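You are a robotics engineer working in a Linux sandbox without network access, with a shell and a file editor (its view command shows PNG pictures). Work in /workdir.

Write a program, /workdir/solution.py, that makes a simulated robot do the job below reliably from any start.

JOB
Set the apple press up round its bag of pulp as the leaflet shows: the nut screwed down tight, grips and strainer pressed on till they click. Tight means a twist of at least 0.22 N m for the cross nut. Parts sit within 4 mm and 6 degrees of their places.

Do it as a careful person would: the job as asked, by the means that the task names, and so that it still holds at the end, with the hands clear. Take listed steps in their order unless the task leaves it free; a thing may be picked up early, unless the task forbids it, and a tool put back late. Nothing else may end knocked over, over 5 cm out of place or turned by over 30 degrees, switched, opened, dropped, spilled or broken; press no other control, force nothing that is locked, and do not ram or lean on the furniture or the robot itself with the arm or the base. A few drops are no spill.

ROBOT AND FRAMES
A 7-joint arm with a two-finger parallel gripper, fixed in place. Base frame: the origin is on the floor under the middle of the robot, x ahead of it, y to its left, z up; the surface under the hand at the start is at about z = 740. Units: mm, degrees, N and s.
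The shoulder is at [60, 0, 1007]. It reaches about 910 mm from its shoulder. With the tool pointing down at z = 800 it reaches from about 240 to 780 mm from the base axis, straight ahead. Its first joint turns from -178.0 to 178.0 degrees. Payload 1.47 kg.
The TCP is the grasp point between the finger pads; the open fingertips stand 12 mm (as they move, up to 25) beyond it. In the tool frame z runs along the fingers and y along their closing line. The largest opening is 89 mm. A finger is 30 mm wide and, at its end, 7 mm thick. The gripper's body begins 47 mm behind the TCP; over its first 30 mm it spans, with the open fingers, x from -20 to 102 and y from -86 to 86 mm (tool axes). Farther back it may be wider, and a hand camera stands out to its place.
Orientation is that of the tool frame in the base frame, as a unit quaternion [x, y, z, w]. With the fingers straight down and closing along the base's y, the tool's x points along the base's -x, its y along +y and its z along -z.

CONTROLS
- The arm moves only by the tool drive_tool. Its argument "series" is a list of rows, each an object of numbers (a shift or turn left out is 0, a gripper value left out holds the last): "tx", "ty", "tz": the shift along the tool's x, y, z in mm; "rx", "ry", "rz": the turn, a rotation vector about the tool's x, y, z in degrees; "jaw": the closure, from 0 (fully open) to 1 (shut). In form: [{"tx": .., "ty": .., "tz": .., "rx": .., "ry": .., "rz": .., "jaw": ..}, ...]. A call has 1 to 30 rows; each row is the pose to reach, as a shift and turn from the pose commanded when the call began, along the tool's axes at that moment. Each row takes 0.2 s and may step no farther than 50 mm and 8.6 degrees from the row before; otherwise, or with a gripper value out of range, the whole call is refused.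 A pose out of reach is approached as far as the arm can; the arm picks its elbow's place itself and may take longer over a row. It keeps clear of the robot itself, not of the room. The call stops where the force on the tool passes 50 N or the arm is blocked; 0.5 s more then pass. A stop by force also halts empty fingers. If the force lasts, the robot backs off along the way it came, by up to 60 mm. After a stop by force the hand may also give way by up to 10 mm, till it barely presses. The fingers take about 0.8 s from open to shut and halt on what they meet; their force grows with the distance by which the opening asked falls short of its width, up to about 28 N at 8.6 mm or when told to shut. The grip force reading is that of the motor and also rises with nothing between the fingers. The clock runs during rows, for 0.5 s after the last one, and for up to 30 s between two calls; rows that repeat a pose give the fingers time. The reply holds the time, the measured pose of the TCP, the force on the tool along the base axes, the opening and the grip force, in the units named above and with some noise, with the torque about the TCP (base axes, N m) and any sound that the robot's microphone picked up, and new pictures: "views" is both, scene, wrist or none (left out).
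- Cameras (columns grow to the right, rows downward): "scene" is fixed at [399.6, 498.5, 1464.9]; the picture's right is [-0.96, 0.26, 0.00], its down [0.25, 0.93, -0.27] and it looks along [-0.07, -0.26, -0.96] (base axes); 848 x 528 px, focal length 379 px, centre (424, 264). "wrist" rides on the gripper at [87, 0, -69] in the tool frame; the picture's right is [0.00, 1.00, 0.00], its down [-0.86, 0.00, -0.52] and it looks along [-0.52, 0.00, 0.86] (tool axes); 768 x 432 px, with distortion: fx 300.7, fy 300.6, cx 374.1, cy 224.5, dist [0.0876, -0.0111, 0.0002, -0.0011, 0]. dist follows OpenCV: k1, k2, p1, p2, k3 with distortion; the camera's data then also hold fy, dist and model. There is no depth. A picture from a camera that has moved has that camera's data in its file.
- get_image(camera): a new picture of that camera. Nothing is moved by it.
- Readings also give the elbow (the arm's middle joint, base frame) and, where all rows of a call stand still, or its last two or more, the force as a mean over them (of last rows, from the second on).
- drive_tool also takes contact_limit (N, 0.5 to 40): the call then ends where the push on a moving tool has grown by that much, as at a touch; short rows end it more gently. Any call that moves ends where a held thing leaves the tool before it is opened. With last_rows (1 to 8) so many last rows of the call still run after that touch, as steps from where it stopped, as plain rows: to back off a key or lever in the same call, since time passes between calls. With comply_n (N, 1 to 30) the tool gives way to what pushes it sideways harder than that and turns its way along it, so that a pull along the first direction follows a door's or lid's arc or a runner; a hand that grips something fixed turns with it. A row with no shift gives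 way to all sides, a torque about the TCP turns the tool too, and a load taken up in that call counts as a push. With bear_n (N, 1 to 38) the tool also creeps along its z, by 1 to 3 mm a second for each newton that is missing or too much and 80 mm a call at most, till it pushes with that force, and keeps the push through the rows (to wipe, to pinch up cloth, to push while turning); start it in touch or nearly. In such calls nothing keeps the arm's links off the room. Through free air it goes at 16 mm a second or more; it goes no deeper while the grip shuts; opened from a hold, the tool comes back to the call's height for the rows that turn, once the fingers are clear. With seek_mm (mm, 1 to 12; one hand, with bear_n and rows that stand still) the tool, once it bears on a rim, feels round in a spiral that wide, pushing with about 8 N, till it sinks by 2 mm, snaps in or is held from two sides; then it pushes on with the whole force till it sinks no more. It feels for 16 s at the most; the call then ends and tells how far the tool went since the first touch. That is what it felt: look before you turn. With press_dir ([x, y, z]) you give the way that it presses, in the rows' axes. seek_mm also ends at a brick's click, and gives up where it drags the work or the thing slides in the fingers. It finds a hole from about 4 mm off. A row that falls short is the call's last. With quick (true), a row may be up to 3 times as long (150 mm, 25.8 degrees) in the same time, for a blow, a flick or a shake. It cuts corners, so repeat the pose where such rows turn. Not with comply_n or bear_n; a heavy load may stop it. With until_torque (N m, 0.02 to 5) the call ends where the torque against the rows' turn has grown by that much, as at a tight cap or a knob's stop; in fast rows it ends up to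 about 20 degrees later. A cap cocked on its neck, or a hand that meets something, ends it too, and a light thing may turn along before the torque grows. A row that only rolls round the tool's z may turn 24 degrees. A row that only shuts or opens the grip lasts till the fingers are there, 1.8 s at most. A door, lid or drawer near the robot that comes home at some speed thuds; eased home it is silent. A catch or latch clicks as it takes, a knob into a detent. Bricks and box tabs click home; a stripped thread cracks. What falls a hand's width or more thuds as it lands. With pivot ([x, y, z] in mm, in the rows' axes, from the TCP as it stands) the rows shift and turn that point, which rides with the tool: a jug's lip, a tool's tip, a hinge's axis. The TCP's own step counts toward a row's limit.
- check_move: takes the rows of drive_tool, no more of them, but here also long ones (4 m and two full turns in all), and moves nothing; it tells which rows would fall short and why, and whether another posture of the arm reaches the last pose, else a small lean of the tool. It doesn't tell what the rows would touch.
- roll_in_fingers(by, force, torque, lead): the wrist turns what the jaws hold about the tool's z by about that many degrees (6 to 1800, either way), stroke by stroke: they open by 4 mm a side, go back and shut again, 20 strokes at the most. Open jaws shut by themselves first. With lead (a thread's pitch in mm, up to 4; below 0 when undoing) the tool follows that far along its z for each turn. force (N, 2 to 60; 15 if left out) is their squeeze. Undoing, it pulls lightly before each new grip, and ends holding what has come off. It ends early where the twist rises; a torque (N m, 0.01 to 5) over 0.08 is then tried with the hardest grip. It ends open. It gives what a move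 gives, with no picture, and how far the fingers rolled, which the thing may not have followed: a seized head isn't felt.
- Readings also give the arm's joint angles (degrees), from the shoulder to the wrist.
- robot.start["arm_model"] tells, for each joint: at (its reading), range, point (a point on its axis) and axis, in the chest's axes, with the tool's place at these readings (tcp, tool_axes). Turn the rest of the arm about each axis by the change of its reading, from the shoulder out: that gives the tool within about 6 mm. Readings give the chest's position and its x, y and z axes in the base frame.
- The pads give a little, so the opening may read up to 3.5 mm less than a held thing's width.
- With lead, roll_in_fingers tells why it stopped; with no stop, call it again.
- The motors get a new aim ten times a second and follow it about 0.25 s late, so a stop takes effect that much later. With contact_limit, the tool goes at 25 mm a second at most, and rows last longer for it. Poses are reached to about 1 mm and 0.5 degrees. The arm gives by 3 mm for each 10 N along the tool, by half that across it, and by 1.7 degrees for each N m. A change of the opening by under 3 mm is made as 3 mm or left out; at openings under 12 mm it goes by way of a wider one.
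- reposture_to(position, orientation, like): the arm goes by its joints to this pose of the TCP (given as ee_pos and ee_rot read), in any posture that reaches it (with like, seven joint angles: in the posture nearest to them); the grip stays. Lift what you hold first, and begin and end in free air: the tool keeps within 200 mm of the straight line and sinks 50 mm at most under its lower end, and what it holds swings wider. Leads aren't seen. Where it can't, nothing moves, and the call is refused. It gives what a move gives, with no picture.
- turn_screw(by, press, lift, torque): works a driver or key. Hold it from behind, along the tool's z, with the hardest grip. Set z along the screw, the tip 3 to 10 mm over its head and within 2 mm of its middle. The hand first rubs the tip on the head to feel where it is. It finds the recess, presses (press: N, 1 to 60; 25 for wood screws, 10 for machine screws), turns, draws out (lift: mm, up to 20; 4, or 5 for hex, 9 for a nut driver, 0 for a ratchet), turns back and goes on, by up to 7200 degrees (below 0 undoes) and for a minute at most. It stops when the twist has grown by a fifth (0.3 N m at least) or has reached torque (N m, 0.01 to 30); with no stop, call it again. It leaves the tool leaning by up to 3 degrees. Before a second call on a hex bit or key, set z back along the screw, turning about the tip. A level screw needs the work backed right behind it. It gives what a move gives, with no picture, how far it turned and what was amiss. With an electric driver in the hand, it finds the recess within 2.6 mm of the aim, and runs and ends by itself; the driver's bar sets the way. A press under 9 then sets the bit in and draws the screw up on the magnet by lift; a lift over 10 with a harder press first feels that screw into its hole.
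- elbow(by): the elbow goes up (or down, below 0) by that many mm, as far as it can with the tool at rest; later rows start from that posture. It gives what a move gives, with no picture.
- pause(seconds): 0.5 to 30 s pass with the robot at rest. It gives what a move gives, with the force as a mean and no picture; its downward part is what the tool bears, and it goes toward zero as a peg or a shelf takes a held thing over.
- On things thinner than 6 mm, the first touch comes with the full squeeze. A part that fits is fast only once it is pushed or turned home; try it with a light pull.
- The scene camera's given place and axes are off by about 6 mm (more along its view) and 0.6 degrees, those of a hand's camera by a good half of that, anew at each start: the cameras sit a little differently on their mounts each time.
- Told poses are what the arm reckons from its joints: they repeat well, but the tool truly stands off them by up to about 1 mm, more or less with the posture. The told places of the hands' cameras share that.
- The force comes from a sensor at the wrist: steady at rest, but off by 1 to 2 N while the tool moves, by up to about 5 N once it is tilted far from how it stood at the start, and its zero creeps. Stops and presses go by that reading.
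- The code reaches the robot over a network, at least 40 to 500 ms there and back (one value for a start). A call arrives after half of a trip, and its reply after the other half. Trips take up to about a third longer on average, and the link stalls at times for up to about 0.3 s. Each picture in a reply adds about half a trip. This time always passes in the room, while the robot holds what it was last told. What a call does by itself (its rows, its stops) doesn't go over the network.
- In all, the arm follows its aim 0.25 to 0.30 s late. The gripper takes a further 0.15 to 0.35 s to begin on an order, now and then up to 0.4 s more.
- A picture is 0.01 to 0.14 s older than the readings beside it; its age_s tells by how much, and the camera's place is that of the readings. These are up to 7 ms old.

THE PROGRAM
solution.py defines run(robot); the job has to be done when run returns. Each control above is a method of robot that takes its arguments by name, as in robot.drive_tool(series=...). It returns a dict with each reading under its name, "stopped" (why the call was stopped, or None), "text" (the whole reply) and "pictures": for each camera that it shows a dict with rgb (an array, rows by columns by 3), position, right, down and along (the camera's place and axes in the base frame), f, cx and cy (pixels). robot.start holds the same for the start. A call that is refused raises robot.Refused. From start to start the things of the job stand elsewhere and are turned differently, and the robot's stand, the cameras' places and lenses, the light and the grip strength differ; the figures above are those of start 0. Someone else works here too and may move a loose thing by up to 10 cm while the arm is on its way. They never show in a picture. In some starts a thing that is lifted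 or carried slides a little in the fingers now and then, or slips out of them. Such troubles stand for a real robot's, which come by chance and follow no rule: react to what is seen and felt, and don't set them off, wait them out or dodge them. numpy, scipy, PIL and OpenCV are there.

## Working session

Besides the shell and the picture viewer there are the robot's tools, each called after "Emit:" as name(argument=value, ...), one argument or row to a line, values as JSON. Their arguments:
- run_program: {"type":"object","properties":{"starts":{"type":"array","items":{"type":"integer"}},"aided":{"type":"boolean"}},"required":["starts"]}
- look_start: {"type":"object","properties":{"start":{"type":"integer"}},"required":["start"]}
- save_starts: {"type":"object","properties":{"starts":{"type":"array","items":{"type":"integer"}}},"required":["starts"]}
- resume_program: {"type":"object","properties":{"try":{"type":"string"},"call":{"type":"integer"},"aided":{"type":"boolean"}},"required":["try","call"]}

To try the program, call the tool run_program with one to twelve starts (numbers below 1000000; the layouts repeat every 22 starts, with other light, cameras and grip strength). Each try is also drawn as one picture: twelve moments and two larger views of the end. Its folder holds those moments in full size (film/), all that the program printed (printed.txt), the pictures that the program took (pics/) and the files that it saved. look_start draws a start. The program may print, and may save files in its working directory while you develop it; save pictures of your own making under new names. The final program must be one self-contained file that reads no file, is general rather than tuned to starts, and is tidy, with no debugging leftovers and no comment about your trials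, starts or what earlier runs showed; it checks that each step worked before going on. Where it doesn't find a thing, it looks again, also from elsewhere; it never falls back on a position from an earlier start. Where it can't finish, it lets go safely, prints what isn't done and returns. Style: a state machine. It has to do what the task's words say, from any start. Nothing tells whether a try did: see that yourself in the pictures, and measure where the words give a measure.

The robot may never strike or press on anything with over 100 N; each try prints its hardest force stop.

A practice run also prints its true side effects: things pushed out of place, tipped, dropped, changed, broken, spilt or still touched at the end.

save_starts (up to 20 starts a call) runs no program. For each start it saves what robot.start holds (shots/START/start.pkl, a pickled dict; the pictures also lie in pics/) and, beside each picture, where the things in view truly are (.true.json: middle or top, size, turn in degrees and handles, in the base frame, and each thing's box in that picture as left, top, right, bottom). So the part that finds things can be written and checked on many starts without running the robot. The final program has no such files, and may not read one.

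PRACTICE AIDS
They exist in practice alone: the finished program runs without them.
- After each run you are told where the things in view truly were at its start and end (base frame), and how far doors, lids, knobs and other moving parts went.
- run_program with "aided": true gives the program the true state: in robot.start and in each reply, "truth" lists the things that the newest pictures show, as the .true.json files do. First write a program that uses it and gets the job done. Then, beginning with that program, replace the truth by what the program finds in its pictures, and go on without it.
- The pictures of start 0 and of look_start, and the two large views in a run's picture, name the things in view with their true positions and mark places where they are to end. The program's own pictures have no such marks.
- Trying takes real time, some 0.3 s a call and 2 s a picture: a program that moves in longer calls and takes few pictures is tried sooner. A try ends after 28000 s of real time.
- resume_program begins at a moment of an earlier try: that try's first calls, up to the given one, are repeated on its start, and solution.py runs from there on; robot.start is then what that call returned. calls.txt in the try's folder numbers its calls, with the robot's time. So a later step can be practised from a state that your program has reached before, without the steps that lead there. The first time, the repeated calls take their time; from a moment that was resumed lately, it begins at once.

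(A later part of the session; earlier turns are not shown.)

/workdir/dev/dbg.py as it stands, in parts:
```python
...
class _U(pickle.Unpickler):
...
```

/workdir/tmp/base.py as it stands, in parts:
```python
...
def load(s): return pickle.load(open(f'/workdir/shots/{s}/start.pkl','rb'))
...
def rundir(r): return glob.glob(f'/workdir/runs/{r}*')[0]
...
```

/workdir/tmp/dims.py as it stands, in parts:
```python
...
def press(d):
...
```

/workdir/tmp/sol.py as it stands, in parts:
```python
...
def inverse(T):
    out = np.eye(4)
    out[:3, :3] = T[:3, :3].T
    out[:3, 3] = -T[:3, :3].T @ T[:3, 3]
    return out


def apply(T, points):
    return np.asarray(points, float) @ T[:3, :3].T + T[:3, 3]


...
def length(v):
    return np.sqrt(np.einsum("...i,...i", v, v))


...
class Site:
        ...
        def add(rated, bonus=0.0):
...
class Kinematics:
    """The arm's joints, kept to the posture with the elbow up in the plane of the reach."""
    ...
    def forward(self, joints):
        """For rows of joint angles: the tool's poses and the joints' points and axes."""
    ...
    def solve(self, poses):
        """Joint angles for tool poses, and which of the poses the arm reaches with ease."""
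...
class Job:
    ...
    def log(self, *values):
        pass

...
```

```bash
cd /workdir; cat src/d_finding.py
```

```text
# ---------------------------------------------------------------- finding things

ON_BENCH = np.array([8.0, 8.0, 0.5, 0.3, 0.3, 8.0])
NEARLY = np.array([2.0, 2.0, 0.5, 0.3, 0.3, 2.0])
IN_HAND = np.array([2.0, 0.5, 2.0, 1.0, 2.0, 1.2])
SLIGHTLY = np.array([1.5, 1.5, 0.0, 0.0, 0.0, 0.7])
LOOSE = np.array([3.0, 3.0, 2.0, 3.0, 3.0, 4.0])
ANYHOW = np.array([5.0, 5.0, 5.0, 6.0, 6.0, 6.0])
STOCK = {"green half": 1, "red half": 1, "rack": 1, "half plate": 2, "block": 6, "thrust plate": 1, "dish": 1,
         "nut": 1, "pin": 2, "strainer": 1, "grip": 2}
SHINY = ("nut", "strainer", "dish")  # These take on the colours round them.


class TopView:
    """Pictures laid over each other as seen from above, in a window of a frame on the bench."""
    CELL = 3.0

    def __init__(self, pictures, frame, low, high, known=()):
        self.pictures, self.frame, self.layers = pictures, frame, {}
        self.grid = np.dstack(np.meshgrid(*[np.arange(a, b, self.CELL) for a, b in zip(low, high)]))
        self.free = [picture.uncovered(known) for picture in pictures]
        bench, seen = self.views(BENCH, 0.0)
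        self.bare = 2 * (bench * seen).max(0) - seen.max(0)

    def views(self, colour, z):
        """For each picture: where the level z shows this colour, and where it shows at all."""
        points = apply(self.frame, np.dstack([self.grid, np.full(self.grid.shape[:2], z)]))
        places = [picture.project(points) for picture in self.pictures]
        return (np.array([sample(picture.mask([colour]), at) for picture, at in zip(self.pictures, places)]),
                np.array([sample(free, at) for free, at in zip(self.free, places)]))

    def share(self, colour, z):
        """How well the pictures agree on a colour at a level."""
        if (colour, z) not in self.layers:
            shown, seen = self.views(colour, z)
            self.layers[colour, z] = (shown * seen).sum(0) / (seen.sum(0) + 0.2)
        return self.layers[colour, z]

    def largest_patch(self, cells, narrowest):
        """The places of the largest patch of these cells, without its narrow parts."""
        size = int(narrowest / self.CELL)
        cells = cv2.morphologyEx(cells.astype(np.uint8), cv2.MORPH_OPEN, np.ones((size, size), np.uint8))
        count, labels, stats, _ = cv2.connectedComponentsWithStats(cells)
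        return self.grid[labels == (1 + stats[1:, cv2.CC_STAT_AREA].argmax() if count > 1 else -1)]

    def stencils(self, shape, rest):
        """Pairs of a layer and the stencil that a shape in this resting pose would fill in it."""
        count = int(shape.radius / self.CELL) + 6
        side = np.arange(-count, count + 1) * self.CELL
        floor = level(np.dstack(np.meshgrid(side, side)).reshape(-1, 2), 0)
        share, colours = shape.first_hit(apply(inverse(rest), 8000 * UP), apply(inverse(rest), floor))
        heights = np.where(share < 1, 8000 * (1 - share), -1).reshape(len(side), -1)
        colours, covered = colours.reshape(heights.shape), heights > 0
        bands = np.floor((heights.max() - heights) / max(7, heights.max() / 8))
        groups = [covered & (colours == colour) & (bands == band) for colour in shape.palette for band in range(9)]
        groups = [group for group in groups if group.sum() > 0.025 * covered.sum()]
        total = sum(np.sqrt(group.sum()) for group in groups)
        pairs = [(self.share(colours[group][0], round(heights[group].mean())), group / np.sqrt(group.sum()) / total)
                 for group in groups]
        away = cv2.distanceTransform((~covered).astype(np.uint8), cv2.DIST_L2, 3) * self.CELL
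        rim = (away > 3) & (away < 13)
        return pairs + [(self.bare, 0.25 * (rim / rim.sum() - covered / covered.sum()))]

    def guesses(self, shape, rest, count):
        """The likeliest poses of a shape that rests so, best first."""
        pairs = self.stencils(shape, rest)
        size = len(pairs[0][1])
        yaws = np.arange(0, 360, np.clip(np.degrees(6 / shape.radius), 4, 12))
        scores = np.zeros((len(yaws), *self.bare.shape), np.float32)
        for score, yaw in zip(scores, yaws):
            spin = cv2.getRotationMatrix2D((size // 2, size // 2), -yaw, 1)
            for layer, stencil in pairs:
                score += cv2.filter2D(layer, -1, cv2.warpAffine(stencil.astype(np.float32), spin, (size, size)),
                                      borderType=cv2.BORDER_CONSTANT)
        poses, top = [], scores.max()
        while len(poses) < count and scores.max() > max(0.6 * top, 0.4):
            k, row, column = np.unravel_index(scores.argmax(), scores.shape)
            poses.append(self.frame @ shift(*self.grid[row, column]) @ turn(z=yaws[k]) @ rest)
            near = length(self.grid - self.grid[row, column]) < max(16, 0.5 * shape.radius)
            scores[:, near] *= (np.abs(wrap(2 * (yaws - yaws[k]))) > 60)[:, None]
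        return poses


class News:
    """What a picture shows that the known things don't account for."""

    def __init__(self, picture, site):
        self.picture, self.blurred = picture, {}
        known, eye, floor = [*site.things(), *picture.fingers], picture.pose[:3, 3], site.bench_z
        grid = np.dstack(np.meshgrid(*[np.arange(1, size, 3) for size in picture.size]))
        ends = picture.on_level(grid, floor)
        share, colours = first_met(known, eye, ends)
        colours[(share >= 1) & ~site.on_bench(ends, 6).ravel()] = PAPER
        self.heights, self.colours = (cv2.resize(np.float32(values).reshape(grid.shape[:2]), picture.size.tolist(), None, 0, 0, cv2.INTER_NEAREST)
                                      for values in (eye[2] + np.minimum(share, 1) * (floor - eye[2]), colours))
        old = np.uint8(self.colours == PAPER)
        for thing in known:
            seen = Edges(picture, *thing, [other for other in known if other is not thing])
            for pixel, along in zip(seen.pixels + 0.5, seen.normals[:, ::-1] * [3, -3]):
                cv2.line(old, np.int32(pixel - along).tolist(), np.int32(pixel + along).tolist(), 1, 3)
        smooth = cv2.GaussianBlur(picture.rgb, (0, 0), 0.8)
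        doubled = ((cv2.Sobel(smooth, -1, 1, 0) + 1j * cv2.Sobel(smooth, -1, 0, 1)) ** 2).sum(2)
        self.edges = doubled / (np.abs(doubled) + 3800) * (1 - 0.85 * old)

    def layers(self, palette, blur):
        """Per pixel: a vote for a thing of these colours, the new edges by their doubled angle, and the known height."""
        if (*palette, blur) not in self.blurred:
            alike = [*palette, PAPER] + [WHITE, DARK] * (STEEL in palette) + [CLOTH] * (WOOD in palette)
            match, old = self.picture.mask(palette), cv2.dilate(np.float32(np.isin(self.colours, alike)), np.ones((5, 5), np.uint8))
            votes = match * (1 - 0.9 * old) - (1 - match) * (1 - 0.6 * (self.picture.colours != self.colours))
            layers = np.dstack([votes, self.edges.real * np.sqrt(blur), self.edges.imag * np.sqrt(blur)])
            self.blurred = {(*palette, blur): np.dstack([cv2.GaussianBlur(np.float32(layers), (0, 0), blur), self.heights])}
        return self.blurred[(*palette, blur)]

    def at(self, points, palette, blur):
        """For a two-dimensional array of points: their pixels, and the votes and edges there unless they are hidden."""
        pixels = self.picture.project(points)
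        values = sample(self.layers(palette, blur), pixels)
        values *= values[..., 3:] < points[..., 2:] + 6
        return pixels, values[..., 0], values[..., 1] + 1j * values[..., 2]


class Hunt:
    """Seeks a part that may lie any way and on anything: it tries many poses, and improves the best step by step."""
    # Per round: the share of the first poses that is kept, the size of a step, and the blur of the pictures.
    ROUNDS = ((0.1, 9, 3), (0.05, 7, 3), (0.03, 5, 3), (0.02, 4, 2), (0.015, 3, 2), (0.01, 2, 1.5), (0.007, 1.5, 1.5), (0.005, 1, 1.5))

    def __init__(self, kind, news, bench):
        self.kind, self.shape, self.news, self.bench, self.random = kind, SHAPES[kind], news, bench, np.random.default_rng(0)
        odds = 1 + 2.0 * self.shape.sharp
        self.index = self.random.choice(len(odds), 110, False, odds / odds.sum())
        self.coloured = np.isin(self.shape.colours[self.index], [*self.shape.palette, -1])
        self.spread = np.linalg.inv(np.cov(self.shape.points[self.index].T))
        self.spread /= np.trace(self.spread) / 3

    def merits(self, poses, blur=1.5):
        """For each pose, how well the shape fills new patches of its colours and lies along new edges."""
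        if len(poses) > 1000:
            return np.concatenate([self.merits(batch, blur) for batch in batches(poses)])
        shape, index, total = self.shape, self.index, 0
        turns, sharp = poses[:, :3, :3].transpose(0, 2, 1), shape.sharp[index]
        points = (shape.points[index] - unit(shape.normals[index].sum(1))) @ turns + poses[:, None, :3, 3]
        for news in self.news:
            pixels, votes, edges = news.at(points, shape.palette, blur)
            along = unit(news.picture.project(points + shape.tangents[index] @ turns) - pixels) @ [1, 1j]
            eyes = unit(np.einsum("nij,nj->ni", turns, news.picture.pose[:3, 3] - points.mean(1)))
            facing = np.einsum("mkj,nj->knm", shape.normals[index], eyes)
            shown = np.where(sharp, facing.max(0) > 0, (facing.max(0) > -0.4) & (facing.min(0) < 0.4))
            area = np.sqrt(np.einsum("ni,ij,nj->n", eyes, self.spread, eyes))
            total += area * (votes[:, self.coloured].mean(1) - 1.5 * ((edges * along.conj() ** 2).real * shown).sum(1) / (shown.sum(1) + 5))
        return total / len(self.news)

    def scattered(self, low, high, count=10000):
        """Poses, turned any way, that touch the likely spots in a box of the bench's frame."""
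        shape, random = self.shape, self.random
        spots = apply(self.bench, random.uniform(low, high, (800, 500, 3)))
        votes = np.concatenate([sum(news.at(batch, shape.palette, 1.5)[1] for news in self.news) for batch in batches(spots, 100)]).ravel()
        spots = spots.reshape(-1, 3)[np.argsort(-votes - random.gumbel(0, 0.3, len(votes)))[:1500]]
        poses = np.tile(np.eye(4), (count, 1, 1))
        poses[:, :3, :3] = Rotation.from_quat(random.normal(size=(count, 4))).as_matrix()
        anchors = random.choice(shape.points[self.index[self.coloured]], count)
        poses[:, :3, 3] = random.choice(spots, count) - np.einsum("nij,nj->ni", poses[:, :3, :3], anchors)
        return poses

    def shaken(self, poses, size, copies, on_bench):
        """Copies of each pose, all but the first moved at random by about this much; none reaches into the bench."""
        steps = self.random.normal(size=(len(poses) * copies, 6)) * np.repeat([size, 100 * size / self.shape.radius], 3)
        steps *= self.random.uniform(0.2, 1, (len(steps), 1))
        steps[::copies] = 0
        poses = np.repeat(poses, copies, 0) @ about(self.shape.balance, nudges(steps))
        heights = self.shape.lowest(poses[:, 2, :3]) + poses[:, 2, 3] - self.bench[2, 3]
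        poses[:, 2, 3] -= heights if on_bench else np.minimum(heights, 0)
        return poses

    def improved(self, poses, count, on_bench):
        """The best poses that come of these, unlike each other."""
        total, chosen, poses = len(poses), [], self.shaken(poses, 0, 1, on_bench)
        merits = self.merits(poses, 3)
        for share, size, blur in self.ROUNDS:
            young = self.shaken(poses[np.argsort(-merits)[:int(share * total)]], size, 10, on_bench)
            merits = self.merits(young, blur).reshape(-1, 10)
            poses, merits = young[10 * np.arange(len(merits)) + merits.argmax(1)], merits.max(1)
        for pose in poses[np.argsort(-merits)]:
            if all(length(apply(pose - other, self.shape.corners)).max() > 8 for other in chosen):
                chosen.append(pose)
        return chosen[:count]

    def look_alikes(self, pose, on_bench):
        """The best poses near this one, and near this one turned over in each way."""
        flips = [about(self.shape.balance, turn(*angles)) for angles in [(0, 0, 0), (90, 0, 0), *180 * np.eye(3)]]
        return [found for flip in flips for found in self.improved(self.shaken([pose @ flip], 12, 1500, on_bench), 3, on_bench)]


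def nearest(pictures, point, count=4):
    """The pictures that show a point best."""
    def cost(picture):
        pixel = picture.project(point)
        return length(picture.pose[:3, 3] - point) + 0.4 * length(pixel - picture.centre) + 1e3 * ~picture.holds(pixel)
    return sorted(pictures, key=cost)[:count]


def overlap(thing, other):
    """Whether two things reach well into each other."""
    if thing.kind in RACK_SEATS and getattr(other, "kind", None) == "rack":
        return False
    for (shape, pose), (body, place) in ((thing, other), (other, thing)):
        cores = [0.5 * (corners + corners.mean(0)) for corners, _ in shape.solids]
        if (body.distance(apply(inverse(place) @ pose, np.vstack(cores))) < -2.5).mean() > 0.06:
            return True
    return False


def in_view(thing, picture, others):
    """Whether a picture has most of a thing in it, unhidden."""
    corners = apply(thing.pose, 0.8 * thing.shape.corners + 0.2 * thing.shape.middle)
    unhidden = first_met([*picture.fingers, *others], picture.pose[:3, 3], corners)[0] >= 1
    return (unhidden & picture.holds(picture.project(corners), 10)).mean() > 0.6


def rate(thing, pictures, others):
    """How well the pictures' colours and edges bear a thing out, from 0 to 1."""
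    edges = support(*thing, pictures, others)
    return max(np.sqrt(likeness(*thing, pictures, others) * edges), 0.9 * edges if thing.kind in SHINY else edges - 0.2)


def swayed(pose, across, picture):
    """A pin's pose, swayed about its head till its shaft is smooth in the picture, with edges at its sides and its point."""
    def contrast(share, way):
        return length(sample(smooth, line + share * half + 1.2 * way) - sample(smooth, line + share * half - 1.2 * way))
    angles, heights = box(np.arange(-8, 8.1, 0.5), np.arange(-26, 26.1, 0.5), (0,)), np.r_[0:30:1.5, 30:76:4]
    axes = np.array([np.cross(across, pose[:3, 2]), across, pose[:3, 2]])
    poses = about(apply(pose, 98 * UP), nudges(np.c_[0 * angles, angles @ axes])) @ pose
    middles = poses[:, None, :3, 3] + heights[:, None] * poses[:, None, :3, 2]
    radii = unit(np.cross(poses[:, None, :3, 2], middles - picture.pose[:3, 3])) * np.interp(heights, (0, 7), (1, 3.1))[:, None]
    line, smooth = picture.project(middles), cv2.GaussianBlur(picture.rgb, (0, 0), 0.6)
    half, along, shown = picture.project(middles + radii) - line, unit(line[:, :1] - line[:, 4:5]), picture.holds(line, 3)
    sides = sum(np.sqrt(np.minimum(contrast(side, unit(half)) / 65, 1)) for side in (1, -1))
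    breaks, streaks = (np.mean([contrast(share, way) for share in (-0.5, 0, 0.5)], 0) for way in (along, unit(half)))
    marks = sides - 0.1 - np.clip(0.73 * (breaks - 2 - 0.22 * streaks), 0, 5.5) * (heights > 2)
    merits = (marks * length(np.gradient(line, axis=1)) * shown).sum(1) + 30 * np.sqrt(np.minimum(breaks / 65, 1) * shown)[:, 0]
    return poses[(merits - np.minimum(3 * (angles ** 2).sum(1), 10)).argmax()]


def in_fingers(shape, guess, pads, picture, rounds, others):
    """The pose of a held part, fitted from a guess."""
    pose = fit([(shape, guess)], [picture], IN_HAND, pads, rounds, others) @ guess
    if shape is SHAPES["pin"]:
        pose = swayed(pose, pads[:3, 1], picture)
        pose = fit([(shape, pose)], [picture], (0.5, 0.5, 0.5, 1, 0.5, 0.3), pads, FINE[1:], others) @ pose
    return pose


def twins(kind, pose):
    """The pose and those that are easily taken for it: a slat further round, or end for end."""
    if kind in HALVES:
        return [pose @ turn(z=SLAT * k) for k in (0, 1, -1)]
    flips = (0, 180) if kind in ("grip", "strainer", "nut") and abs(pose[2, 2]) < 0.7 else (0,)
    return [about(centre_of(SHAPES[kind], pose), turn(z=flip)) @ pose for flip in flips]


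def best_fit(kind, guess, pictures, others, spread=ON_BENCH):
    """A rating and a thing: the guess, or a twin of it that explains more, fitted to the pictures."""
    pictures, rated = nearest(pictures, centre_of(SHAPES[kind], guess)), []
    for pose, first in itertools.product(twins(kind, guess), (COARSE, WIDE) if kind in (*SHINY, "grip") else (COARSE,)):
        thing = Thing(kind, refine(SHAPES[kind], pose, pictures, spread, first + FINE, others))
        rated.append((rate(thing, pictures, others), thing))
    return max(rated, key=lambda pair: pair[0] ** 2 * edge_marks(*pair[1], pictures, others).sum())


class Site:
    """What is known of the bench: the press, what stands round it, and where the parts are."""
    LIKELY = 0.42

    def __init__(self, press, pictures, shoulder):
        self.press, self.spindle, self.loose, self.fitted = press, Thing("spindle", press.pose), [], []
        self.fixtures = [(FEET, press.pose)]
        view = TopView(pictures, press.pose, (-700, -850), (700, 850), self.assembly)
        bench = view.largest_patch(view.bare > 0.5, 15)
        if len(bench) < 5000:
            raise Trouble("the bench isn't in view")
        self.low, self.high = np.percentile(bench, [0.2, 99.8], axis=0)
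        inside = ((view.grid > self.low) & (view.grid < self.high)).all(-1)
        hidden = view.largest_patch(inside & (view.bare < -0.5), 130)
        if len(hidden):
            foot = hidden[ConvexHull(hidden).vertices]
            leaflet = np.r_[level(foot, 0), level(foot + [140, 0], 270)]
            self.fixtures.append((Shape([(leaflet, PAPER)], step=12), press.pose))
        (front, right), (back, left) = self.low, self.high
        walls = [box((back, back + 300), (-900, 900), (0, 900)), box((-900, 900), (left, left + 300), (0, 900)),
                 box((front, back), (right - 400, right - 130), (0, 300))]
        self.bounds = [(Shape([(wall, WHITE)], step=100), press.pose) for wall in walls]
        self.bounds.append((Shape([(lathe((75, -400), (75, 60)), WHITE)], step=20), shift(*shoulder)))

    @property
    def bench_z(self):
        return self.press.pose[2, 3]

    @property
    def assembly(self):
        return [self.press, self.spindle, *self.fitted]

    @property
    def top(self):
        """The height of the highest part, or of the bag."""
        return max(self.bench_z + BAG_Z, *(thing.heights.max() for thing in [self.press, *self.fitted, *self.loose]))

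    def things(self, *but):
        return [thing for thing in [*self.assembly, *self.loose, *self.fixtures] if not any(thing is b for b in but)]

    def on_bench(self, points, margin):
        """Whether points are over the bench, that far from its edges."""
        spots = apply(inverse(self.press.pose), points)[..., :2]
        return np.minimum(spots - self.low, self.high - spots).min(-1) > margin

    def on_press(self, part):
        """Whether a part lies on the press or in the dish's guide rather than free on the bench."""
        x, y, z = apply(inverse(self.press.pose), part.centre)
        return np.hypot(x, y) < 160 and z > 60 or part.kind == "dish" and np.hypot(x - DISH_X, y) < 15

    def settled(self, part):
        """The pose in which a part that was let go over the bench comes to rest; its own if it is on something else."""
        if self.on_press(part) or any(thing.kind == "rack" and gap(part, thing) < 1 for thing in self.loose):
            return part.pose
        rest = resting(part.shape, -part.pose[2, :3])
        spin = part.pose[:3, :3] @ rest[:3, :3].T
        return shift(*part.centre[:2], self.bench_z) @ turn(z=bearing(spin[:2, 0] + [spin[1, 1], -spin[0, 1]])) @ rest

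    def refresh(self, things, picture, drift):
        """Measures anew those of these things that a picture shows well: a part may shift as the next goes on."""
        for thing in things:
            others, before = [(shape, drift @ pose) for shape, pose in self.things(thing)], drift @ thing.pose
            guess, least = drift @ self.press.pose @ thing.seat, max(0.4, support(thing.shape, before, [picture], others) - 0.02)
            if thing.kind == "nut":
                angles = np.arange(-30, 30.1, 0.5)
                guess = best_of(thing.shape, before, [about(before[:3, 3], turn(z=a)) for a in angles], np.abs(angles) / 600, picture, others)
            rating, pose = best_refined(thing.shape, [before, guess], [picture], SLIGHTLY, WIDE[1:] + FINE, others)
            if len(Edges(picture, thing.shape, pose, others).points) > 30 and rating > least:
                thing.pose = inverse(drift) @ pose
            for grip in [part for part in self.fitted if part.kind == "grip" and thing.kind == "nut"]:
                grip.pose = thing.pose @ grip.seat

    def find_again(self, part, picture):
        """Measures a part on the bench anew, where it was or, if it has been moved, near by.  Gives its rating."""
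        others = self.things(part)
        rated = [best_fit(part.kind, part.pose, [picture], others)]
        rest = resting(part.shape, -part.pose[2, :3])
        if rated[0][0] < 0.65 and part.kind not in RACK_SEATS:
            middle = apply(inverse(self.press.pose), part.centre)[:2]
            view = TopView([picture], self.press.pose, middle - 200, middle + 200, others)
            for guess in view.guesses(part.shape, rest, 2):
                rating, thing = best_fit(part.kind, guess, [picture], others)
                rated.append((rating - 0.1 - any(overlap(thing, other) for other in others), thing))
        rating, seen = max(rated, key=lambda pair: pair[0])
        part.pose = seen.pose
        return rating

    def missing(self, kind):
        return STOCK[kind] - sum(thing.kind == kind for thing in self.loose + self.fitted)

    def review(self, pictures, around, least):
        """The loose things near a point that the pictures should show and don't bear out."""
        gone = []
        for thing in self.loose:
            others = self.things(thing)
            clear = [picture for picture in pictures if length(thing.centre - around) < 220 and in_view(thing, picture, others)]
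            if clear and thing.kind != "rack" and best_fit(thing.kind, thing.pose, clear, others, NEARLY)[0] < least:
                gone.append(thing)
        return gone

    def lying(self, kind, rests, pictures, low, high):
        """Ratings and things for the missing ones of a kind: in the rack, or in these resting poses in a window of the bench."""
        known = self.things()
        view = TopView(pictures, self.press.pose, low, high, known)
        guesses = [pose for rest in rests for pose in view.guesses(SHAPES[kind], rest, 2 * self.missing(kind) + 2)]
        guesses += [rack.pose @ shift(x, 0, RACK_SEATS[kind]) for rack in self.loose for x in RACK_HOLES
                    if rack.kind == "rack" and kind in RACK_SEATS]
        return [best_fit(kind, pose, pictures, known) for pose in guesses]

    def take_stock(self, pictures):
        """Finds the missing things that lie on the bench in their usual ways."""
        for kind in filter(self.missing, STOCK):
            rated = self.lying(kind, RESTS[kind][:USUAL_SIDES.get(kind, 1)], pictures, self.low, self.high)
            for rating, thing in sorted(rated, key=lambda pair: -pair[0]):
                if rating > self.LIKELY and self.missing(kind) and not any(overlap(thing, other) for other in self.things()):
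                    self.loose.append(thing)

    def hunt(self, kind, pictures, around=None, guesses=()):
        """Ratings and things for a missing part, however it lies, around a point or anywhere; the likeliest first."""
        low, high, known = self.low - 20, self.high + 20, self.things()
        if around is not None:
            middle = np.clip(apply(inverse(self.press.pose), around)[:2], low, high)
            low, high = np.maximum(low, middle - 260), np.minimum(high, middle + 260)
        hunt, found = Hunt(kind, [News(picture, self) for picture in pictures], self.press.pose), []

        def add(rated, bonus=0.0):
            for rating, thing in rated:
                if kind == "block" and thing.pose[2, 2] < 0:
                    thing.pose = thing.pose @ about(thing.shape.middle, turn(x=180))
                lowest = thing.heights.min() - self.bench_z
                if lowest > -5 and (lowest < 5 or any(gap(thing, other) < 6 for other in known)) and not any(overlap(thing, other) for other in known):
                    marks, merit = edge_marks(*thing, pictures, known).sum(), hunt.merits(thing.pose[None])[0]
                    found.append(((rating + bonus) ** 2 * marks * max(merit + 0.2, 0.01), rating, thing))
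                    thing.note = np.array([found[-1][0], rating, marks, merit, lowest, bonus])
            found.sort(key=lambda entry: -entry[0])

        def fitted(poses):
            return [best_fit(kind, pose, pictures, known, ANYHOW) for pose in poses]
        add(self.lying(kind, RESTS[kind], pictures, low, high), 0.02)
        add(fitted([*guesses, *hunt.improved(hunt.scattered([*low, 0], [*high, hunt.shape.radius]), 10, True)]))
        if (low < 60).all() and (high > -60).all():
            add(fitted(hunt.improved(hunt.scattered([-170, -130, TRAY_Z], [130, 130, 320]), 10, False)))
        if found and around is not None:
            add(fitted(hunt.look_alikes(found[0][2].pose, found[0][2].heights.min() < self.bench_z + 3)))
            add([best_fit(kind, self.settled(found[0][2]), pictures, known)], 0.02)
        return [entry[1:] for entry in found]
```

```bash
cd /workdir/tmp; OMP_NUM_THREADS=1 python3 - <<'E'
from base import *
import base
for n in (1020,1041,1061,1082,1086):
    s=base._U(open(f'{rundir("035_start115")}/st{n}r.pkl','rb')).load()
    site=s['d']['site'];P=site.press.pose
    print(n,[k for k in s], apply(inverse(P),s['aim'][:3,3]).round(), (inverse(P)@s['aim'])[:3,:3].round(2).T, site.low, site.high)
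E
ls ../runs/035_start115/film; sed -n 1,40p ../dev/dbg.py
```

```text
1020 ['d', 'left', 'camera', 'aim', 'calls'] [-267.  533.  407.] [[ 1.    0.01  0.  ]
 [ 0.01 -1.   -0.05]
 [-0.    0.05 -1.  ]] [-295. -601.] [401. 596.]
1041 ['d', 'left', 'camera', 'aim', 'calls'] [-255.  524.  417.] [[ 1.   -0.02 -0.  ]
 [-0.02 -1.   -0.06]
 [-0.    0.06 -1.  ]] [-295. -601.] [401. 596.]
1061 ['d', 'left', 'camera', 'aim', 'calls'] [-265.  517.  416.] [[ 0.98 -0.19  0.03]
 [-0.19 -0.98 -0.01]
 [ 0.03  0.01 -1.  ]] [-295. -601.] [401. 596.]
1082 ['d', 'left', 'camera', 'aim', 'calls'] [-267.  531.  403.] [[ 1.    0.01 -0.  ]
 [ 0.01 -1.   -0.03]
 [-0.    0.03 -1.  ]] [-295. -601.] [401. 596.]
1086 ['d', 'left', 'camera', 'aim', 'calls'] [-242.  524.  464.] [[ 1.    0.04  0.04]
 [ 0.04 -1.   -0.06]
 [ 0.04  0.06 -1.  ]] [-295. -601.] [401. 596.]
00_0s.png
01_46s.png
02_126s.png
03_244s.png
04_396s.png
05_643s.png
06_968s.png
07_1194s.png
08_1511s.png
09_1974s.png
10_2449s.png
11_2870s.png


# ================= dev only
import pickle, os, time
np.set_printoptions(suppress=True,linewidth=200)
def _fmt(v):
    if isinstance(v,(float,np.floating)): return '%.2f'%v
    if isinstance(v,np.ndarray): return '['+' '.join('%.1f'%x if np.abs(v).max()>1.001 else '%.2f'%x for x in v.ravel())+']'
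    return str(v)
TRUTH=[];LOG=[];SHOTS=[];CALLS=[0]
def _out(s):
    with open('log.txt','a') as f: f.write(s+'\n')
def _log(self,*v): _out('   '+' '.join(_fmt(x) for x in v))
Job.log=_log
class Counting:
    def __init__(s,robot): s._r=robot;s.start=robot.start;s.Refused=robot.Refused;s.clock=0
    def __getattr__(s,name):
        if name.startswith('_'): raise AttributeError(name)
        f=getattr(s._r,name)
        def g(**k):
            CALLS[0]+=1
            try: r=f(**k)
            except s.Refused as e: _out(f'      REFUSED {name} {e}');raise
            s.clock=r.get('clock',s.clock)
            if r.get('truth') and r.get('pictures'): TRUTH[:]=r['truth']
            for key in r:
                if key not in KNOWN and not key.startswith('stopped') and r[key]: _out(f'      {name}.{key}: {str(r[key])[:300]}')
            if r.get('stopped') and 'contact_limit' not in k: _out(f'      STOP {name}: '+r['stopped'])
            return r
        return g
KNOWN={'stops so far','the tool went since the first touch',"joints allow a turn about the tool's z of",'mean force','stopped','text','taken','truth','pictures','clock','ee_pos','ee_rot','wrist_force','torque','width','grasp_force','joint angles','elbow','chest position','chest axes'}
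def _state(job):
    ids={id(v):k for k,v in SHAPES.items()}
    d={k:v for k,v in job.__dict__.items() if k not in('robot','arm','planner','steps','survey')}
    return dict(d=d,left=len(job.steps),camera=job.arm.camera,aim=job.arm.aim,calls=CALLS[0])
class _P(pickle.Pickler):
    def persistent_id(s,o):
        if isinstance(o,Shape):
            for k,v in SHAPES.items():
                if v is o: return k
```

View /workdir/runs/035_start115/film/11_2870s.png

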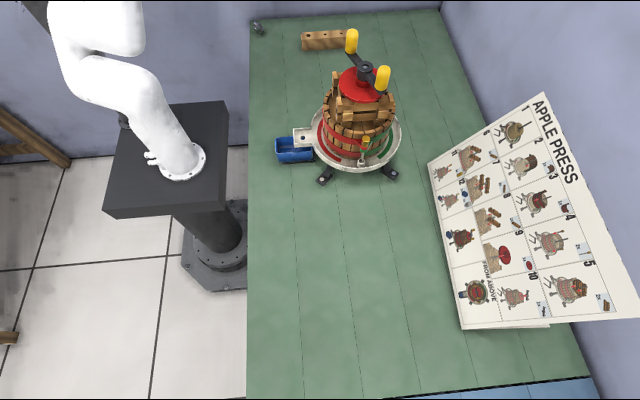

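```bash
cd /workdir; ./lg 035_start120 700 800 420 | tail -50
```

```text
lift #703: | lifted 2.80 [0.3 0.5 -2.1] [-0.20 0.05 -0.05] | look 706 | hold 0.89 0 [-1.3 0.1 0.6 0.2 -0.4 0.0]
carry #706: | low way 77
line_up #709: | look 710 | hold 0.89 0 [-0.92 -0.02 0.22 0.36 -0.36 0.15] | press [0.11 -0.42 0.60 0.05 0.01 -0.09] | frame [0.00 0.00 0.00 0.00 0.00 0.00] [0.00 0.00 0.00 0.00 0.00 0.00]
lower #714: | lowered 0 1.04 True [0.00 0.00]
inspect #717: | look 718 | press [0.06 -0.01 0.87 0.01 0.05 0.02] | placed 0.89 [0.22 0.05 0.30 -0.00 0.29 -0.42]
plan #718: | plan strainer fit it 1.55 [8.4 692.0 791.2] [-0.0 -0.0 27.0] [-0.00 -1.00]
approach #718: | look 722 | seen 0.70 [-0.11 -0.05 -0.01]
grasp #722: | grasp 27.20 27.60 [0.26 0.36 -0.34 0.06 -0.00 -0.09] [0.40 0.50 -0.70]
lift #726: | lifted 27.20 [0.3 0.2 -1.3] [-0.02 0.04 0.00] | look 729 | hold 0.74 0 [-0.55 0.02 0.18 0.12 -0.62 -0.00]
carry #729: | drive_tool.heard: thud | INJECT strainer far=133 at [86.6 663.8 818.8] press [-54.5 360.0 79.9] | TROUBLE it left the fingers
search #736: | look 740 | look 744 | look 748 | look 752 | hunt strainer [85.5 663.7 758.9] [-52. 623. 756.] [ 0.55  0.23 -0.81] [ 75.68   0.6  248.61   0.65  -4.25   0.  ] [-53. 623. 758.] [-0.6   0.38 -0.71] [ 75.13   0.58 252.19   0.69  -2.2    0.  ] | searched [] | ADOPT strainer [-51.6 623.3 755.9] up [0.55 0.23 -0.81] tilt 144 TRUE [-52.0, 623.0, 754.0] tilt 91 z [734.0, 774.0]
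plan #752: | plan strainer drag it 0 [-51.6 623.3 755.9] [6.3 1.7 -0.0] [-0.10 0.81]
approach #752: | look 756 | seen 0.44 [1.0 -1.2 -0.0]
plan #756: | plan strainer drag it 0 [-50.6 622.1 755.9] [6.3 1.7 0.0] [-0.23 0.81]
approach #756: | look 760 | seen 0.43 [-0.29 0.34 -0.01]
drag #760: | dragged [0.7 0.7 -4.1] [0.10 0.40 -0.80] None
search #763: | look 767 | look 771 | look 775 | look 779 | hunt strainer [-50.9 622.5 758.9] [-48. 624. 756.] [ 0.06  0.02 -1.  ] [103.48   0.62 287.24   0.73  -3.54   0.  ] [-48. 624. 756.] [-0.09  0.03 -1.  ] [101.73   0.62 278.97   0.75  -3.74   0.  ] | searched [] | ADOPT strainer [-47.6 623.8 756.3] up [0.06 0.02 -1.00] tilt 177 TRUE [-52.0, 623.0, 754.0] tilt 91 z [734.0, 774.0]
plan #779: | plan strainer drag it 0 [-47.6 623.8 756.3] [5.7 3.3 -0.0] [0.02 1.00]
approach #779: | look 783 | seen 0.52 [-1.1 2.8 -0.0]
drag #783: | dragged [0.3 0.3 -3.5] [0.30 -0.40 -0.50] None
search #786: | look 790 | look 794 | look 798 | look 802 | hunt strainer [-48.7 626.6 758.9] [-48. 624. 757.] [ 0.09  0.02 -1.  ] [ 92.68   0.61 272.23   0.72  -3.4    0.  ] [-48. 624. 757.] [-0.08  0.04 -1.  ] [ 89.75   0.61 269.34   0.7   -3.23   0.  ] | searched [] | ADOPT strainer [-47.7 624.1 756.7] up [0.09 0.02 -1.00] tilt 175 TRUE [-52.0, 623.0, 754.0] tilt 91 z [734.0, 774.0]
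```

```bash
cd /workdir; ./lg 035_start117 225 262 600; echo; sed -n 238,252p runs/035_start117/calls.txt
```

```text
inspect #226: | look 227 | press [-0.1 1.2 -1.2 -0.0 -0.1 0.2] | placed 0.66 [1.4 0.1 0.0 0.8 -0.6 0.0]
inspect #229: | look 230 | press [-0.18 0.63 -0.75 0.14 -0.00 0.14] | placed 0.79 [-0.70 0.09 -0.11 0.10 0.05 -0.62]
plan #230: | plan half plate shift it on the bench 9.00 [386.6 234.3 773.1] [12.0 -20.5 6.8] [0.00 0.00]
approach #230: | look 234 | seen 0.77 [-0.5 1.7 0.2]
grasp #234: | grasp 14.00 13.60 [0.08 0.30 -0.65 -0.21 -0.24 0.35] [-5.4 -1.1 1.3]
lift #240: | lifted 14.00 [-5.3 -1.0 -0.3] [0.00 -0.46 -0.27] | look 243 | hold 0.81 0 [-1.1 -0.0 -0.4 0.1 2.7 0.4]
carry #243: | low way 83 | STOP drive_tool: stopped in row 30: the arm was blocked | TROUBLE the arm was stopped on its way
carry #247: | low way 53 | STOP drive_tool: stopped in row 2: the arm was blocked | TROUBLE the arm was stopped on its way
put_back #250: | low way 67
search #257: | look 261 | look 265 | look 269 | look 273 | hunt half plate [386.0 235.9 759.3] [385. 235. 773.] [-0.4  -0.15  0.91] [1500.3     0.83 1230.73    1.58    0.48    0.  ] [385. 235. 773.] [-0.4  -0.15  0.91] [1499.69    0.83 1229.58    1.58    0.53    0.  ] | searched [] | ADOPT half plate [385.2 235.5 772.7] up [-0.40 -0.15 0.91] tilt 25 TRUE [386.0, 236.0, 773.0] tilt 25 z [731.0, 815.0]

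238 603.9 s drive_tool
239 608.0 s drive_tool
240 609.5 s drive_tool
241 610.7 s drive_tool
242 612.6 s drive_tool
243 613.5 s drive_tool
244 621.3 s drive_tool
245 628.2 s drive_tool
246 629.9 s pause
247 630.8 s drive_tool
248 632.7 s drive_tool
249 634.4 s pause
250 635.3 s drive_tool
251 642.7 s drive_tool
252 649.5 s drive_tool
```

```bash
cd /workdir/tmp; cat v.py | head -30; ls ../runs/035_start117 | head -50 | tr '\n' ' '; OMP_NUM_THREADS=1 python3 - <<'E'
from base import *
import base,glob
r='035_start117'
for f in sorted(glob.glob(rundir(r)+'/st24*r.pkl'))+sorted(glob.glob(rundir(r)+'/st25*r.pkl')):
    s=base._U(open(f,'rb')).load()
    site=s['d']['site'];P=site.press.pose
    K=Kinematics(load(117%22))
    j,ok=K.solve(s['aim'])
    print(f[-10:], s['aim'][:3,3].round(), apply(inverse(P),s['aim'][:3,3]).round(), s['aim'][:3,2].round(2), j.round(), ok)
    m=s['d']['move']; print('  goal', (m.route[0]@m.tool)[:3,3].round(),(m.route[0]@m.tool)[:3,2].round(2), K.solve(m.route[0]@m.tool)[0].round(), 'from', K.solve(m.origin@m.pick)[0].round())
E
grep -n -B2 -A3 "blocked" ../runs/035_start117/log.txt | cut -c1-400
```

```text
from base import *
# v.py RUN n[:x0,y0,x1,y1[,scale]] ...
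r=sys.argv[1];ims=[]
for a in sys.argv[2:]:
    n,*c=a.split(':')
    d=look(r,int(n));site=d['site'];pic=d['pic']
    things=[(sh,d['drift']@T) for sh,T in site.things(d['held'])]
    if d['held']: things.append((d['held'].shape,d['tool']@d['hold']))
    c=[int(v) for v in c[0].split(',')] if c else [0,0,768,432,1]
    s=c[4] if len(c)>4 else max(1,768//(c[2]-c[0]))
    im=draw(pic,things,s);raw=draw(pic,[],s)
    cut=lambda im:im[c[1]*s:c[3]*s,c[0]*s:c[2]*s]
    ims.append(np.hstack([cut(raw),cut(im)]))
w=max(i.shape[1] for i in ims)
save(np.vstack([np.pad(i,((0,0),(0,w-i.shape[1]),(0,0))) for i in ims]))
calls.txt film film.png log.txt look10.pkl look1001.pkl look1009.pkl look1013.pkl look1017.pkl look1021.pkl look1025.pkl look1033.pkl look1037.pkl look1044.pkl look1048.pkl look106.pkl look1064.pkl look109.pkl look114.pkl look122.pkl look126.pkl look13.pkl look133.pkl look137.pkl look144.pkl look148.pkl look156.pkl look16.pkl look160.pkl look167.pkl look171.pkl look179.pkl look182.pkl look189.pkl look19.pkl look193.pkl look200.pkl look211.pkl look215.pkl look219.pkl look223.pkl look227.pkl look23.pkl look230.pkl look234.pkl look243.pkl look261.pkl look265.pkl look269.pkl look27.pkl st245r.pkl [156. 520. 916.] [-106.  260.  176.] [-0.89 -0.27 -0.36] [[ 60.  56.   0.  58.  46. 118. -34.]] [ True]
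  goal [ 34. 550. 819.] [-0.87 -0.37 -0.33] [[ 72.  66.   0.  57.  49. 110. -86.]] from [[ 13.  60.   0.  71.  27. 114. 128.]]
st248r.pkl [156. 522. 909.] [-105.  261.  170.] [-0.89 -0.28 -0.37] [[ 60.  57.   0.  58.  45. 118. -34.]] [ True]
  goal [ 38. 528. 820.] [-0.93  0.07 -0.36] [[ 69.  41.   0. 102.  64.  83. -92.]] from [[ 13.  60.   0.  71.  27. 114. 128.]]
215-carry #243 t614 w1344
216-   low way 83
217:      STOP drive_tool: stopped in row 30: the arm was blocked; the commanded pose is now the measured one
218-   TROUBLE the arm was stopped on its way
219-recover #245 t628 w1363 ODD [ 39.5  61.6  39.3  61.   20.5 108.4 -20.9]
220-set_aside #247 t631 w1366 ODD [ 39.5  61.6  39.2  61.   20.5 108.4 -20.9]
221-carry #247 t631 w1367 ODD [ 39.5  61.6  39.2  61.   20.5 108.4 -20.9]
222-   low way 53
223:      STOP drive_tool: stopped in row 2: the arm was blocked; the commanded pose is now the measured one
224-   TROUBLE the arm was stopped on its way
225-recover #248 t633 w1370 ODD [ 40.1  62.4  39.   60.1  20.1 108.4 -21.1]
226-put_back #250 t635 w1372 ODD [ 40.1  62.4  39.1  60.1  20.1 108.4 -21. ]
```

```bash
cd /workdir; grep -n "ODD" dev/dbg.py | cut -c1-250; for r in runs/03[345]_*; do echo "$r: $(grep -c ODD $r/log.txt) $(grep ODD $r/log.txt | sed 's/.*\[ *//; s/\]//' | awk '{v=$3<0?-$3:$3; if(v>m)m=v} END{print m}')"; done; grep -l blocked runs/0[23]*/log.txt
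```

```text
54:        _out(f'{name} #{CALLS[0]} t{self.robot.clock:.0f} w{time.time()-T0:.0f}'+(f' ODD {self.arm.joints}' if abs(self.arm.joints[2])>15 else ''))
runs/033_start102: 1 41.1
runs/033_start103: 1 41.7
runs/033_start104: 1 31.9
runs/033_start105: 0 
runs/033_start106: 1 42.4
runs/033_start107: 0 
runs/033_start108: 0 
runs/033_start109: 0 
runs/033_start110: 0 
runs/033_start111: 0 
runs/033_start112: 1 21.3
runs/033_start113: 1 34.4
runs/034_start102: 1 41.1
runs/034_start103: 2 42.
runs/034_start104: 1 31.9
runs/034_start105: 10 75.5
runs/034_start106: 1 42.4
runs/034_start107: 0 
runs/034_start108: 0 
runs/034_start109: 0 
runs/034_start110: 0 
runs/034_start111: 0 
runs/034_start112: 4 31.6
runs/034_start113: 1 34.4
runs/035_start114: 38 36
runs/035_start115: 60 50.3
runs/035_start116: 68 55.1
runs/035_start117: 67 116.8
runs/035_start118: 65 50.8
runs/035_start119: 75 120.3
runs/035_start120: 60 42.9
runs/035_start121: 80 78.3
runs/035_start122: 4 32.
runs/035_start123: 59 117.8
runs/035_start117/log.txt
```

```bash
cd /workdir/tmp; cat > te.py <<'E'
from base import *
import re,glob
for r in sorted(glob.glob('/workdir/runs/'+sys.argv[1]+'*')):
    n=int(r.split('start')[1])
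    try: K=Kinematics(load(n%22))
    except Exception as e: print(r,e);continue
    out=[];last=None
    for l in open(r+'/log.txt'):
        if l.startswith('   plan'): last=' '.join(l.split()[1:3])
        if 'ODD' in l:
            j=np.array(l.split('[')[1].split(']')[0].split(),float)
            T,p,_=K.forward(j); j0,ok=K.solve(T[0]); p0=K.forward(j0)[1]
            d=p[0,3]-p0[0,3]
            out.append((length(d),d[2],l.split()[0],l.split()[1],last,j.round()))
    out.sort(key=lambda x:-x[0])
    print(r[-12:],len(out),'>60:',sum(o[0]>60 for o in out),'>120:',sum(o[0]>120 for o in out))
    seen=set()
    for o in out:
        if o[4] not in seen and o[0]>90: seen.add(o[4]);print('    %.0f dz %.0f'%o[:2],*o[2:])
E
OMP_NUM_THREADS=1 python3 te.py 035; grep -n "def load" -A8 base.py
```

```text
035_start114 38 >60: 2 >120: 1
    123 dz -20 survey #0 None [  65.  -35.  -33.  116.  -18.   94. -144.]
035_start115 60 >60: 9 >120: 2
    181 dz -42 plan #309 block drag [-120.  -54.   35.  152.   38.  106.  135.]
    181 dz -42 approach #309 block fit [-120.  -54.   35.  152.   38.  106.  135.]
    113 dz -21 release #772 grip fit [-20. -38.  32. 151. -21.  23.  54.]
035_start116 68 >60: 13 >120: 3
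    195 dz -54 search #929 grip drag [  -3.  -49.  -43.  143.   -1.   81. -159.]
035_start117 67 >60: 17 >120: 5
    264 dz -143 lift #821 grip fit [-122.  -61.  117.  152.  -16.  -51.   69.]
    117 dz -18 survey #0 None [  68.  -31.  -36.  105.  -18.  100. -148.]
    105 dz -21 release #666 nut tip [ 66.  41. -40. 108.  -8.  38. -84.]
035_start118 65 >60: 16 >120: 1
    245 dz -60 survey #0 None [-90. -55.  32. 112.  28. 115. 122.]
    96 dz -15 inspect #685 grip fit [-25. -24.  47. 135. -55.  75. 112.]
035_start119 75 >60: 27 >120: 9
    295 dz -132 plan #408 block drag [ -15.  -69.  -56.  159.   -8.   81. -142.]
    295 dz -132 approach #408 block fit [ -15.  -69.  -56.  159.   -8.   81. -142.]
    208 dz -66 survey #0 None [-94. -45.  54. 105.  36. 102. 138.]
    127 dz -39 release #628 nut shift [ 73.  52. -48.  92.  22.  62. 112.]
    118 dz -35 approach #630 nut tip [ 75.  46. -51.  90.  18.  69. 112.]
    96 dz -21 release #726 grip fit [-108.  -26.  106.   88.    7.  109.  -38.]
035_start120 60 >60: 3 >120: 0
035_start121 80 >60: 13 >120: 3
    327 dz -207 release #412 red half [109.  86. -69. 129. -12.  -3. 112.]
    114 dz -17 survey #0 None [  68.  -33.  -32.  113.  -17.   95. -142.]
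035_start122 4 >60: 1 >120: 1
    256 dz -65 survey #0 None [-86. -55.  32. 107.  30. 120. 130.]
035_start123 59 >60: 10 >120: 1
    174 dz -39 survey #0 None [  71.  -42.  -40.  116.  -26.   98. -145.]
    114 dz -22 press_home #817 grip fit [ -75.   25.  118.  129.   78.   21. -112.]
7:def load(s): return pickle.load(open(f'/workdir/shots/{s}/start.pkl','rb'))
8-KN={'half plate':'half plate','press block':'block','thrust plate':'thrust plate','blue juice dish':'dish','green basket half':'green half','red basket half':'red half','basket pin':'pin','cross nut':'nut','outlet strainer':'strainer','yellow grip':'grip'}
9-def truth_pose(t):
10-    k=KN[t['name']];c=np.array(t['centre']);y=t['yaw'];S=SHAPES[k]
11-    if k.endswith(' half') or k=='half plate': R=turn(z=y+90)
12-    elif k=='dish': R=turn(z=y+90)
13-    elif k=='nut' and t['tilt']>45: R=turn(z=y)@turn(x=90)
14-    elif k=='grip' and t['tilt']>45: R=turn(z=y)@turn(y=90)
15-    else: R=turn(z=y)
```

```bash
cd /workdir; sed -n 40,120p dev/dbg.py; cat dev/gym.py; cat tmp/ed.py
```

```text
                if v is o: return k
            if o is FEET: return 'feet'
        if isinstance(o,type) and o.__name__ in globals() and o.__module__==__name__: return 'class:'+o.__name__
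class _Dummy:
    survey=plan=carry=None
class _U(pickle.Unpickler):
    def find_class(s,m,n): return _Dummy if m=='__main__' else super().find_class(m,n)
    def persistent_load(s,k): return globals()[k[6:]] if k.startswith('class:') else FEET if k=='feet' else SHAPES[k]
def _dump(o,name):
    with open(name,'wb') as f: _P(f,2).dump(o)
def _load(name): return _U(open(name,'rb')).load()
def _wrap_state(name):
    f=getattr(Job,name)
    def g(self):
        _out(f'{name} #{CALLS[0]} t{self.robot.clock:.0f} w{time.time()-T0:.0f}'+(f' ODD {self.arm.joints}' if abs(self.arm.joints[2])>15 else ''))
        if name in SAVE_AT and self.site:
            _dump(_state(self),f'st{CALLS[0]}.pkl' if name!='recover' else f'st{CALLS[0]}r.pkl')
            if STOP(self,name): return None
        try: return f(self)
        except Trouble as e: _out(f'   TROUBLE {e}');raise
        except Exception as e:
            import traceback;_out('   TROUBLE CRASH '+traceback.format_exc());raise
    setattr(Job,name,g)
_look=Arm.look
def _look2(self):
    p=_look(self);j=JOB[0]
    if 1:
        _dump(dict(truth=list(TRUTH),told=p.told,mount=p.camera.mount,tool=self.pose,opening=self.opening,focal=p.focal,centre=p.centre,lens=p.lens,
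               rgb=cv2.imencode('.png',p.rgb.astype(np.uint8))[1],site=j.site,held=j.held,hold=j.hold,move=j.move,drift=j.drift),f'look{CALLS[0]}.pkl')
    _out(f'      look {CALLS[0]}')
    return p
Arm.look=_look2
JOB=[None];T0=time.time();SAVE_AT=('plan','spin','lower','press_home','finish','carry','start_thread','recover')
STOP=lambda job,name:False
RESUME=None;EXTRA=None
def run(robot):
    if 'wrist' not in robot.start.get('pictures',{}): robot.start['pictures']=robot.get_image(camera='wrist')['pictures']
    job=JOB[0]=Job(Counting(robot))
    for n in STATES:
        if hasattr(Job,n): _wrap_state(n)
    if RESUME:
        s=_load(RESUME[0]);s['d'].pop('survey',0);job.__dict__.update(s['d']);job.steps=list(LEAFLET[len(LEAFLET)-s['left']:]);job.arm.camera=s['camera'];job.arm.aim=s['aim'];CALLS[0]=s['calls']
        if not hasattr(job.site,'spindle'): job.site.spindle=Thing('spindle',job.site.press.pose)
        job.planner=Planner(job.site,job.arm.kinematics);job.survey=getattr(job,RESUME[1])
    job.run()
    if EXTRA: EXTRA(job)
STATES='survey plan search approach grasp drag tip lift carry line_up lower release inspect recover finish start_thread spin tighten press_home give_up set_aside put_back check_all'.split()


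# ================= drop gym (dev only)
KN={'half plate':'half plate','press block':'block','thrust plate':'thrust plate','blue juice dish':'dish','green basket half':'green half','red basket half':'red half','basket pin':'pin','cross nut':'nut','outlet strainer':'strainer','yellow grip':'grip'}
G=dict(rng=None,done={},kind=None,seen={})
_skim=Job.skim
def _skim2(self,goal):
    arm=self.arm;i=len(LEAFLET)-len(self.steps)
    if G['rng'] is None: G['rng']=np.random.default_rng(int(abs(self.site.press.pose[:2,3]).sum()*1000))
    rng=G['rng']
    if self.move.purpose==FIT and G['done'].get(i,0)<1:
        G['done'][i]=1
        if rng.uniform()<DROPS.get(i,0):
            far=np.exp(rng.uniform(np.log(45),np.log(600)))-48
            way=self.planner.low_way(self.held,self.carried,*arm.joints_to(goal))
            if way is not None:
                way=np.array([arm.aim,*way]);ds=np.r_[0,np.cumsum(length(np.diff(way[:,:3,3],axis=0)))]
                arm.follow(way[:max(1,(ds<far).sum())])
                arm.move(arm.aim@turn(*rng.normal(0,5,3)))
                arm.drive([arm.aim]*3,self.move.width+14)
                arm.set_opening(0);G['kind']=self.held.kind
                _out(f'   INJECT {self.held.kind} far={far+48:.0f} at {_fmt((arm.pose@self.hold)[:3,3])} press {_fmt((inverse(self.site.press.pose)@arm.pose@self.hold)[:3,3])}')
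                raise Trouble('it left the fingers')
    return _skim(self,goal)
Job.skim=_skim2
_search=Job.search
def _search2(self):
    old=list(self.site.loose);G['seen']={}
    r=_search(self)
    for t in self.site.loose:
        if t not in old:
            c=[x for x in G['seen'].values() if KN.get(x['name'])==t.kind];x=min(c,key=lambda x:length(t.centre-x['centre']),default=None)
            _out(f'   ADOPT {t.kind} {_fmt(t.centre)} up {_fmt(t.pose[2,:3])} tilt {np.degrees(np.arccos(np.clip(t.pose[2,2],-1,1))):.0f}'+(f" TRUE {x['centre']} tilt {x['tilt']} z {x['foot_top_z']}" if x else ' NO TRUTH'))
    for x in G['seen'].values():
        k=KN.get(x['name'])
        if k and min([length(t.centre-x['centre']) for t in self.site.loose+self.site.fitted if t.kind==k]+[999])>22: _out(f"   UNKNOWN {k} {x['centre']} tilt {x['tilt']} z {x['foot_top_z']}")
    return r
Job.search=_search2
_look3=Arm.look
def _look4(self):
    p=_look3(self)
    for x in TRUTH: G['seen'][x['name'],*np.round(np.array(x['centre'])/10)]=x
    return p
Arm.look=_look4
_next=Planner.next_move
def _next2(self,parts,routes,shun):
    i=len(LEAFLET)-len(JOB[0].steps)
    if i in DRAGS and ('drag',i) not in G:
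        G['drag',i]=1;m=self.dragging(parts[0])
        if m: return m
    return _next(self,parts,routes,shun)
Planner.next_move=_next2
STOP=lambda job,name: name=='plan' and len(LEAFLET)-len(job.steps)>=LAST
def edit(p,*pairs):
    p='/workdir/'+p;s=open(p).read()
    for a,b in zip(pairs[::2],pairs[1::2]):
        assert s.count(a)==1,(p,a,s.count(a))
        s=s.replace(a,b)
    open(p,'w').write(s)
def between(p,a,b,new):
    p='/workdir/'+p;s=open(p).read();i=s.index(a);j=s.index(b,i+1) if b else len(s)
    open(p,'w').write(s[:i]+new+s[j:])
```

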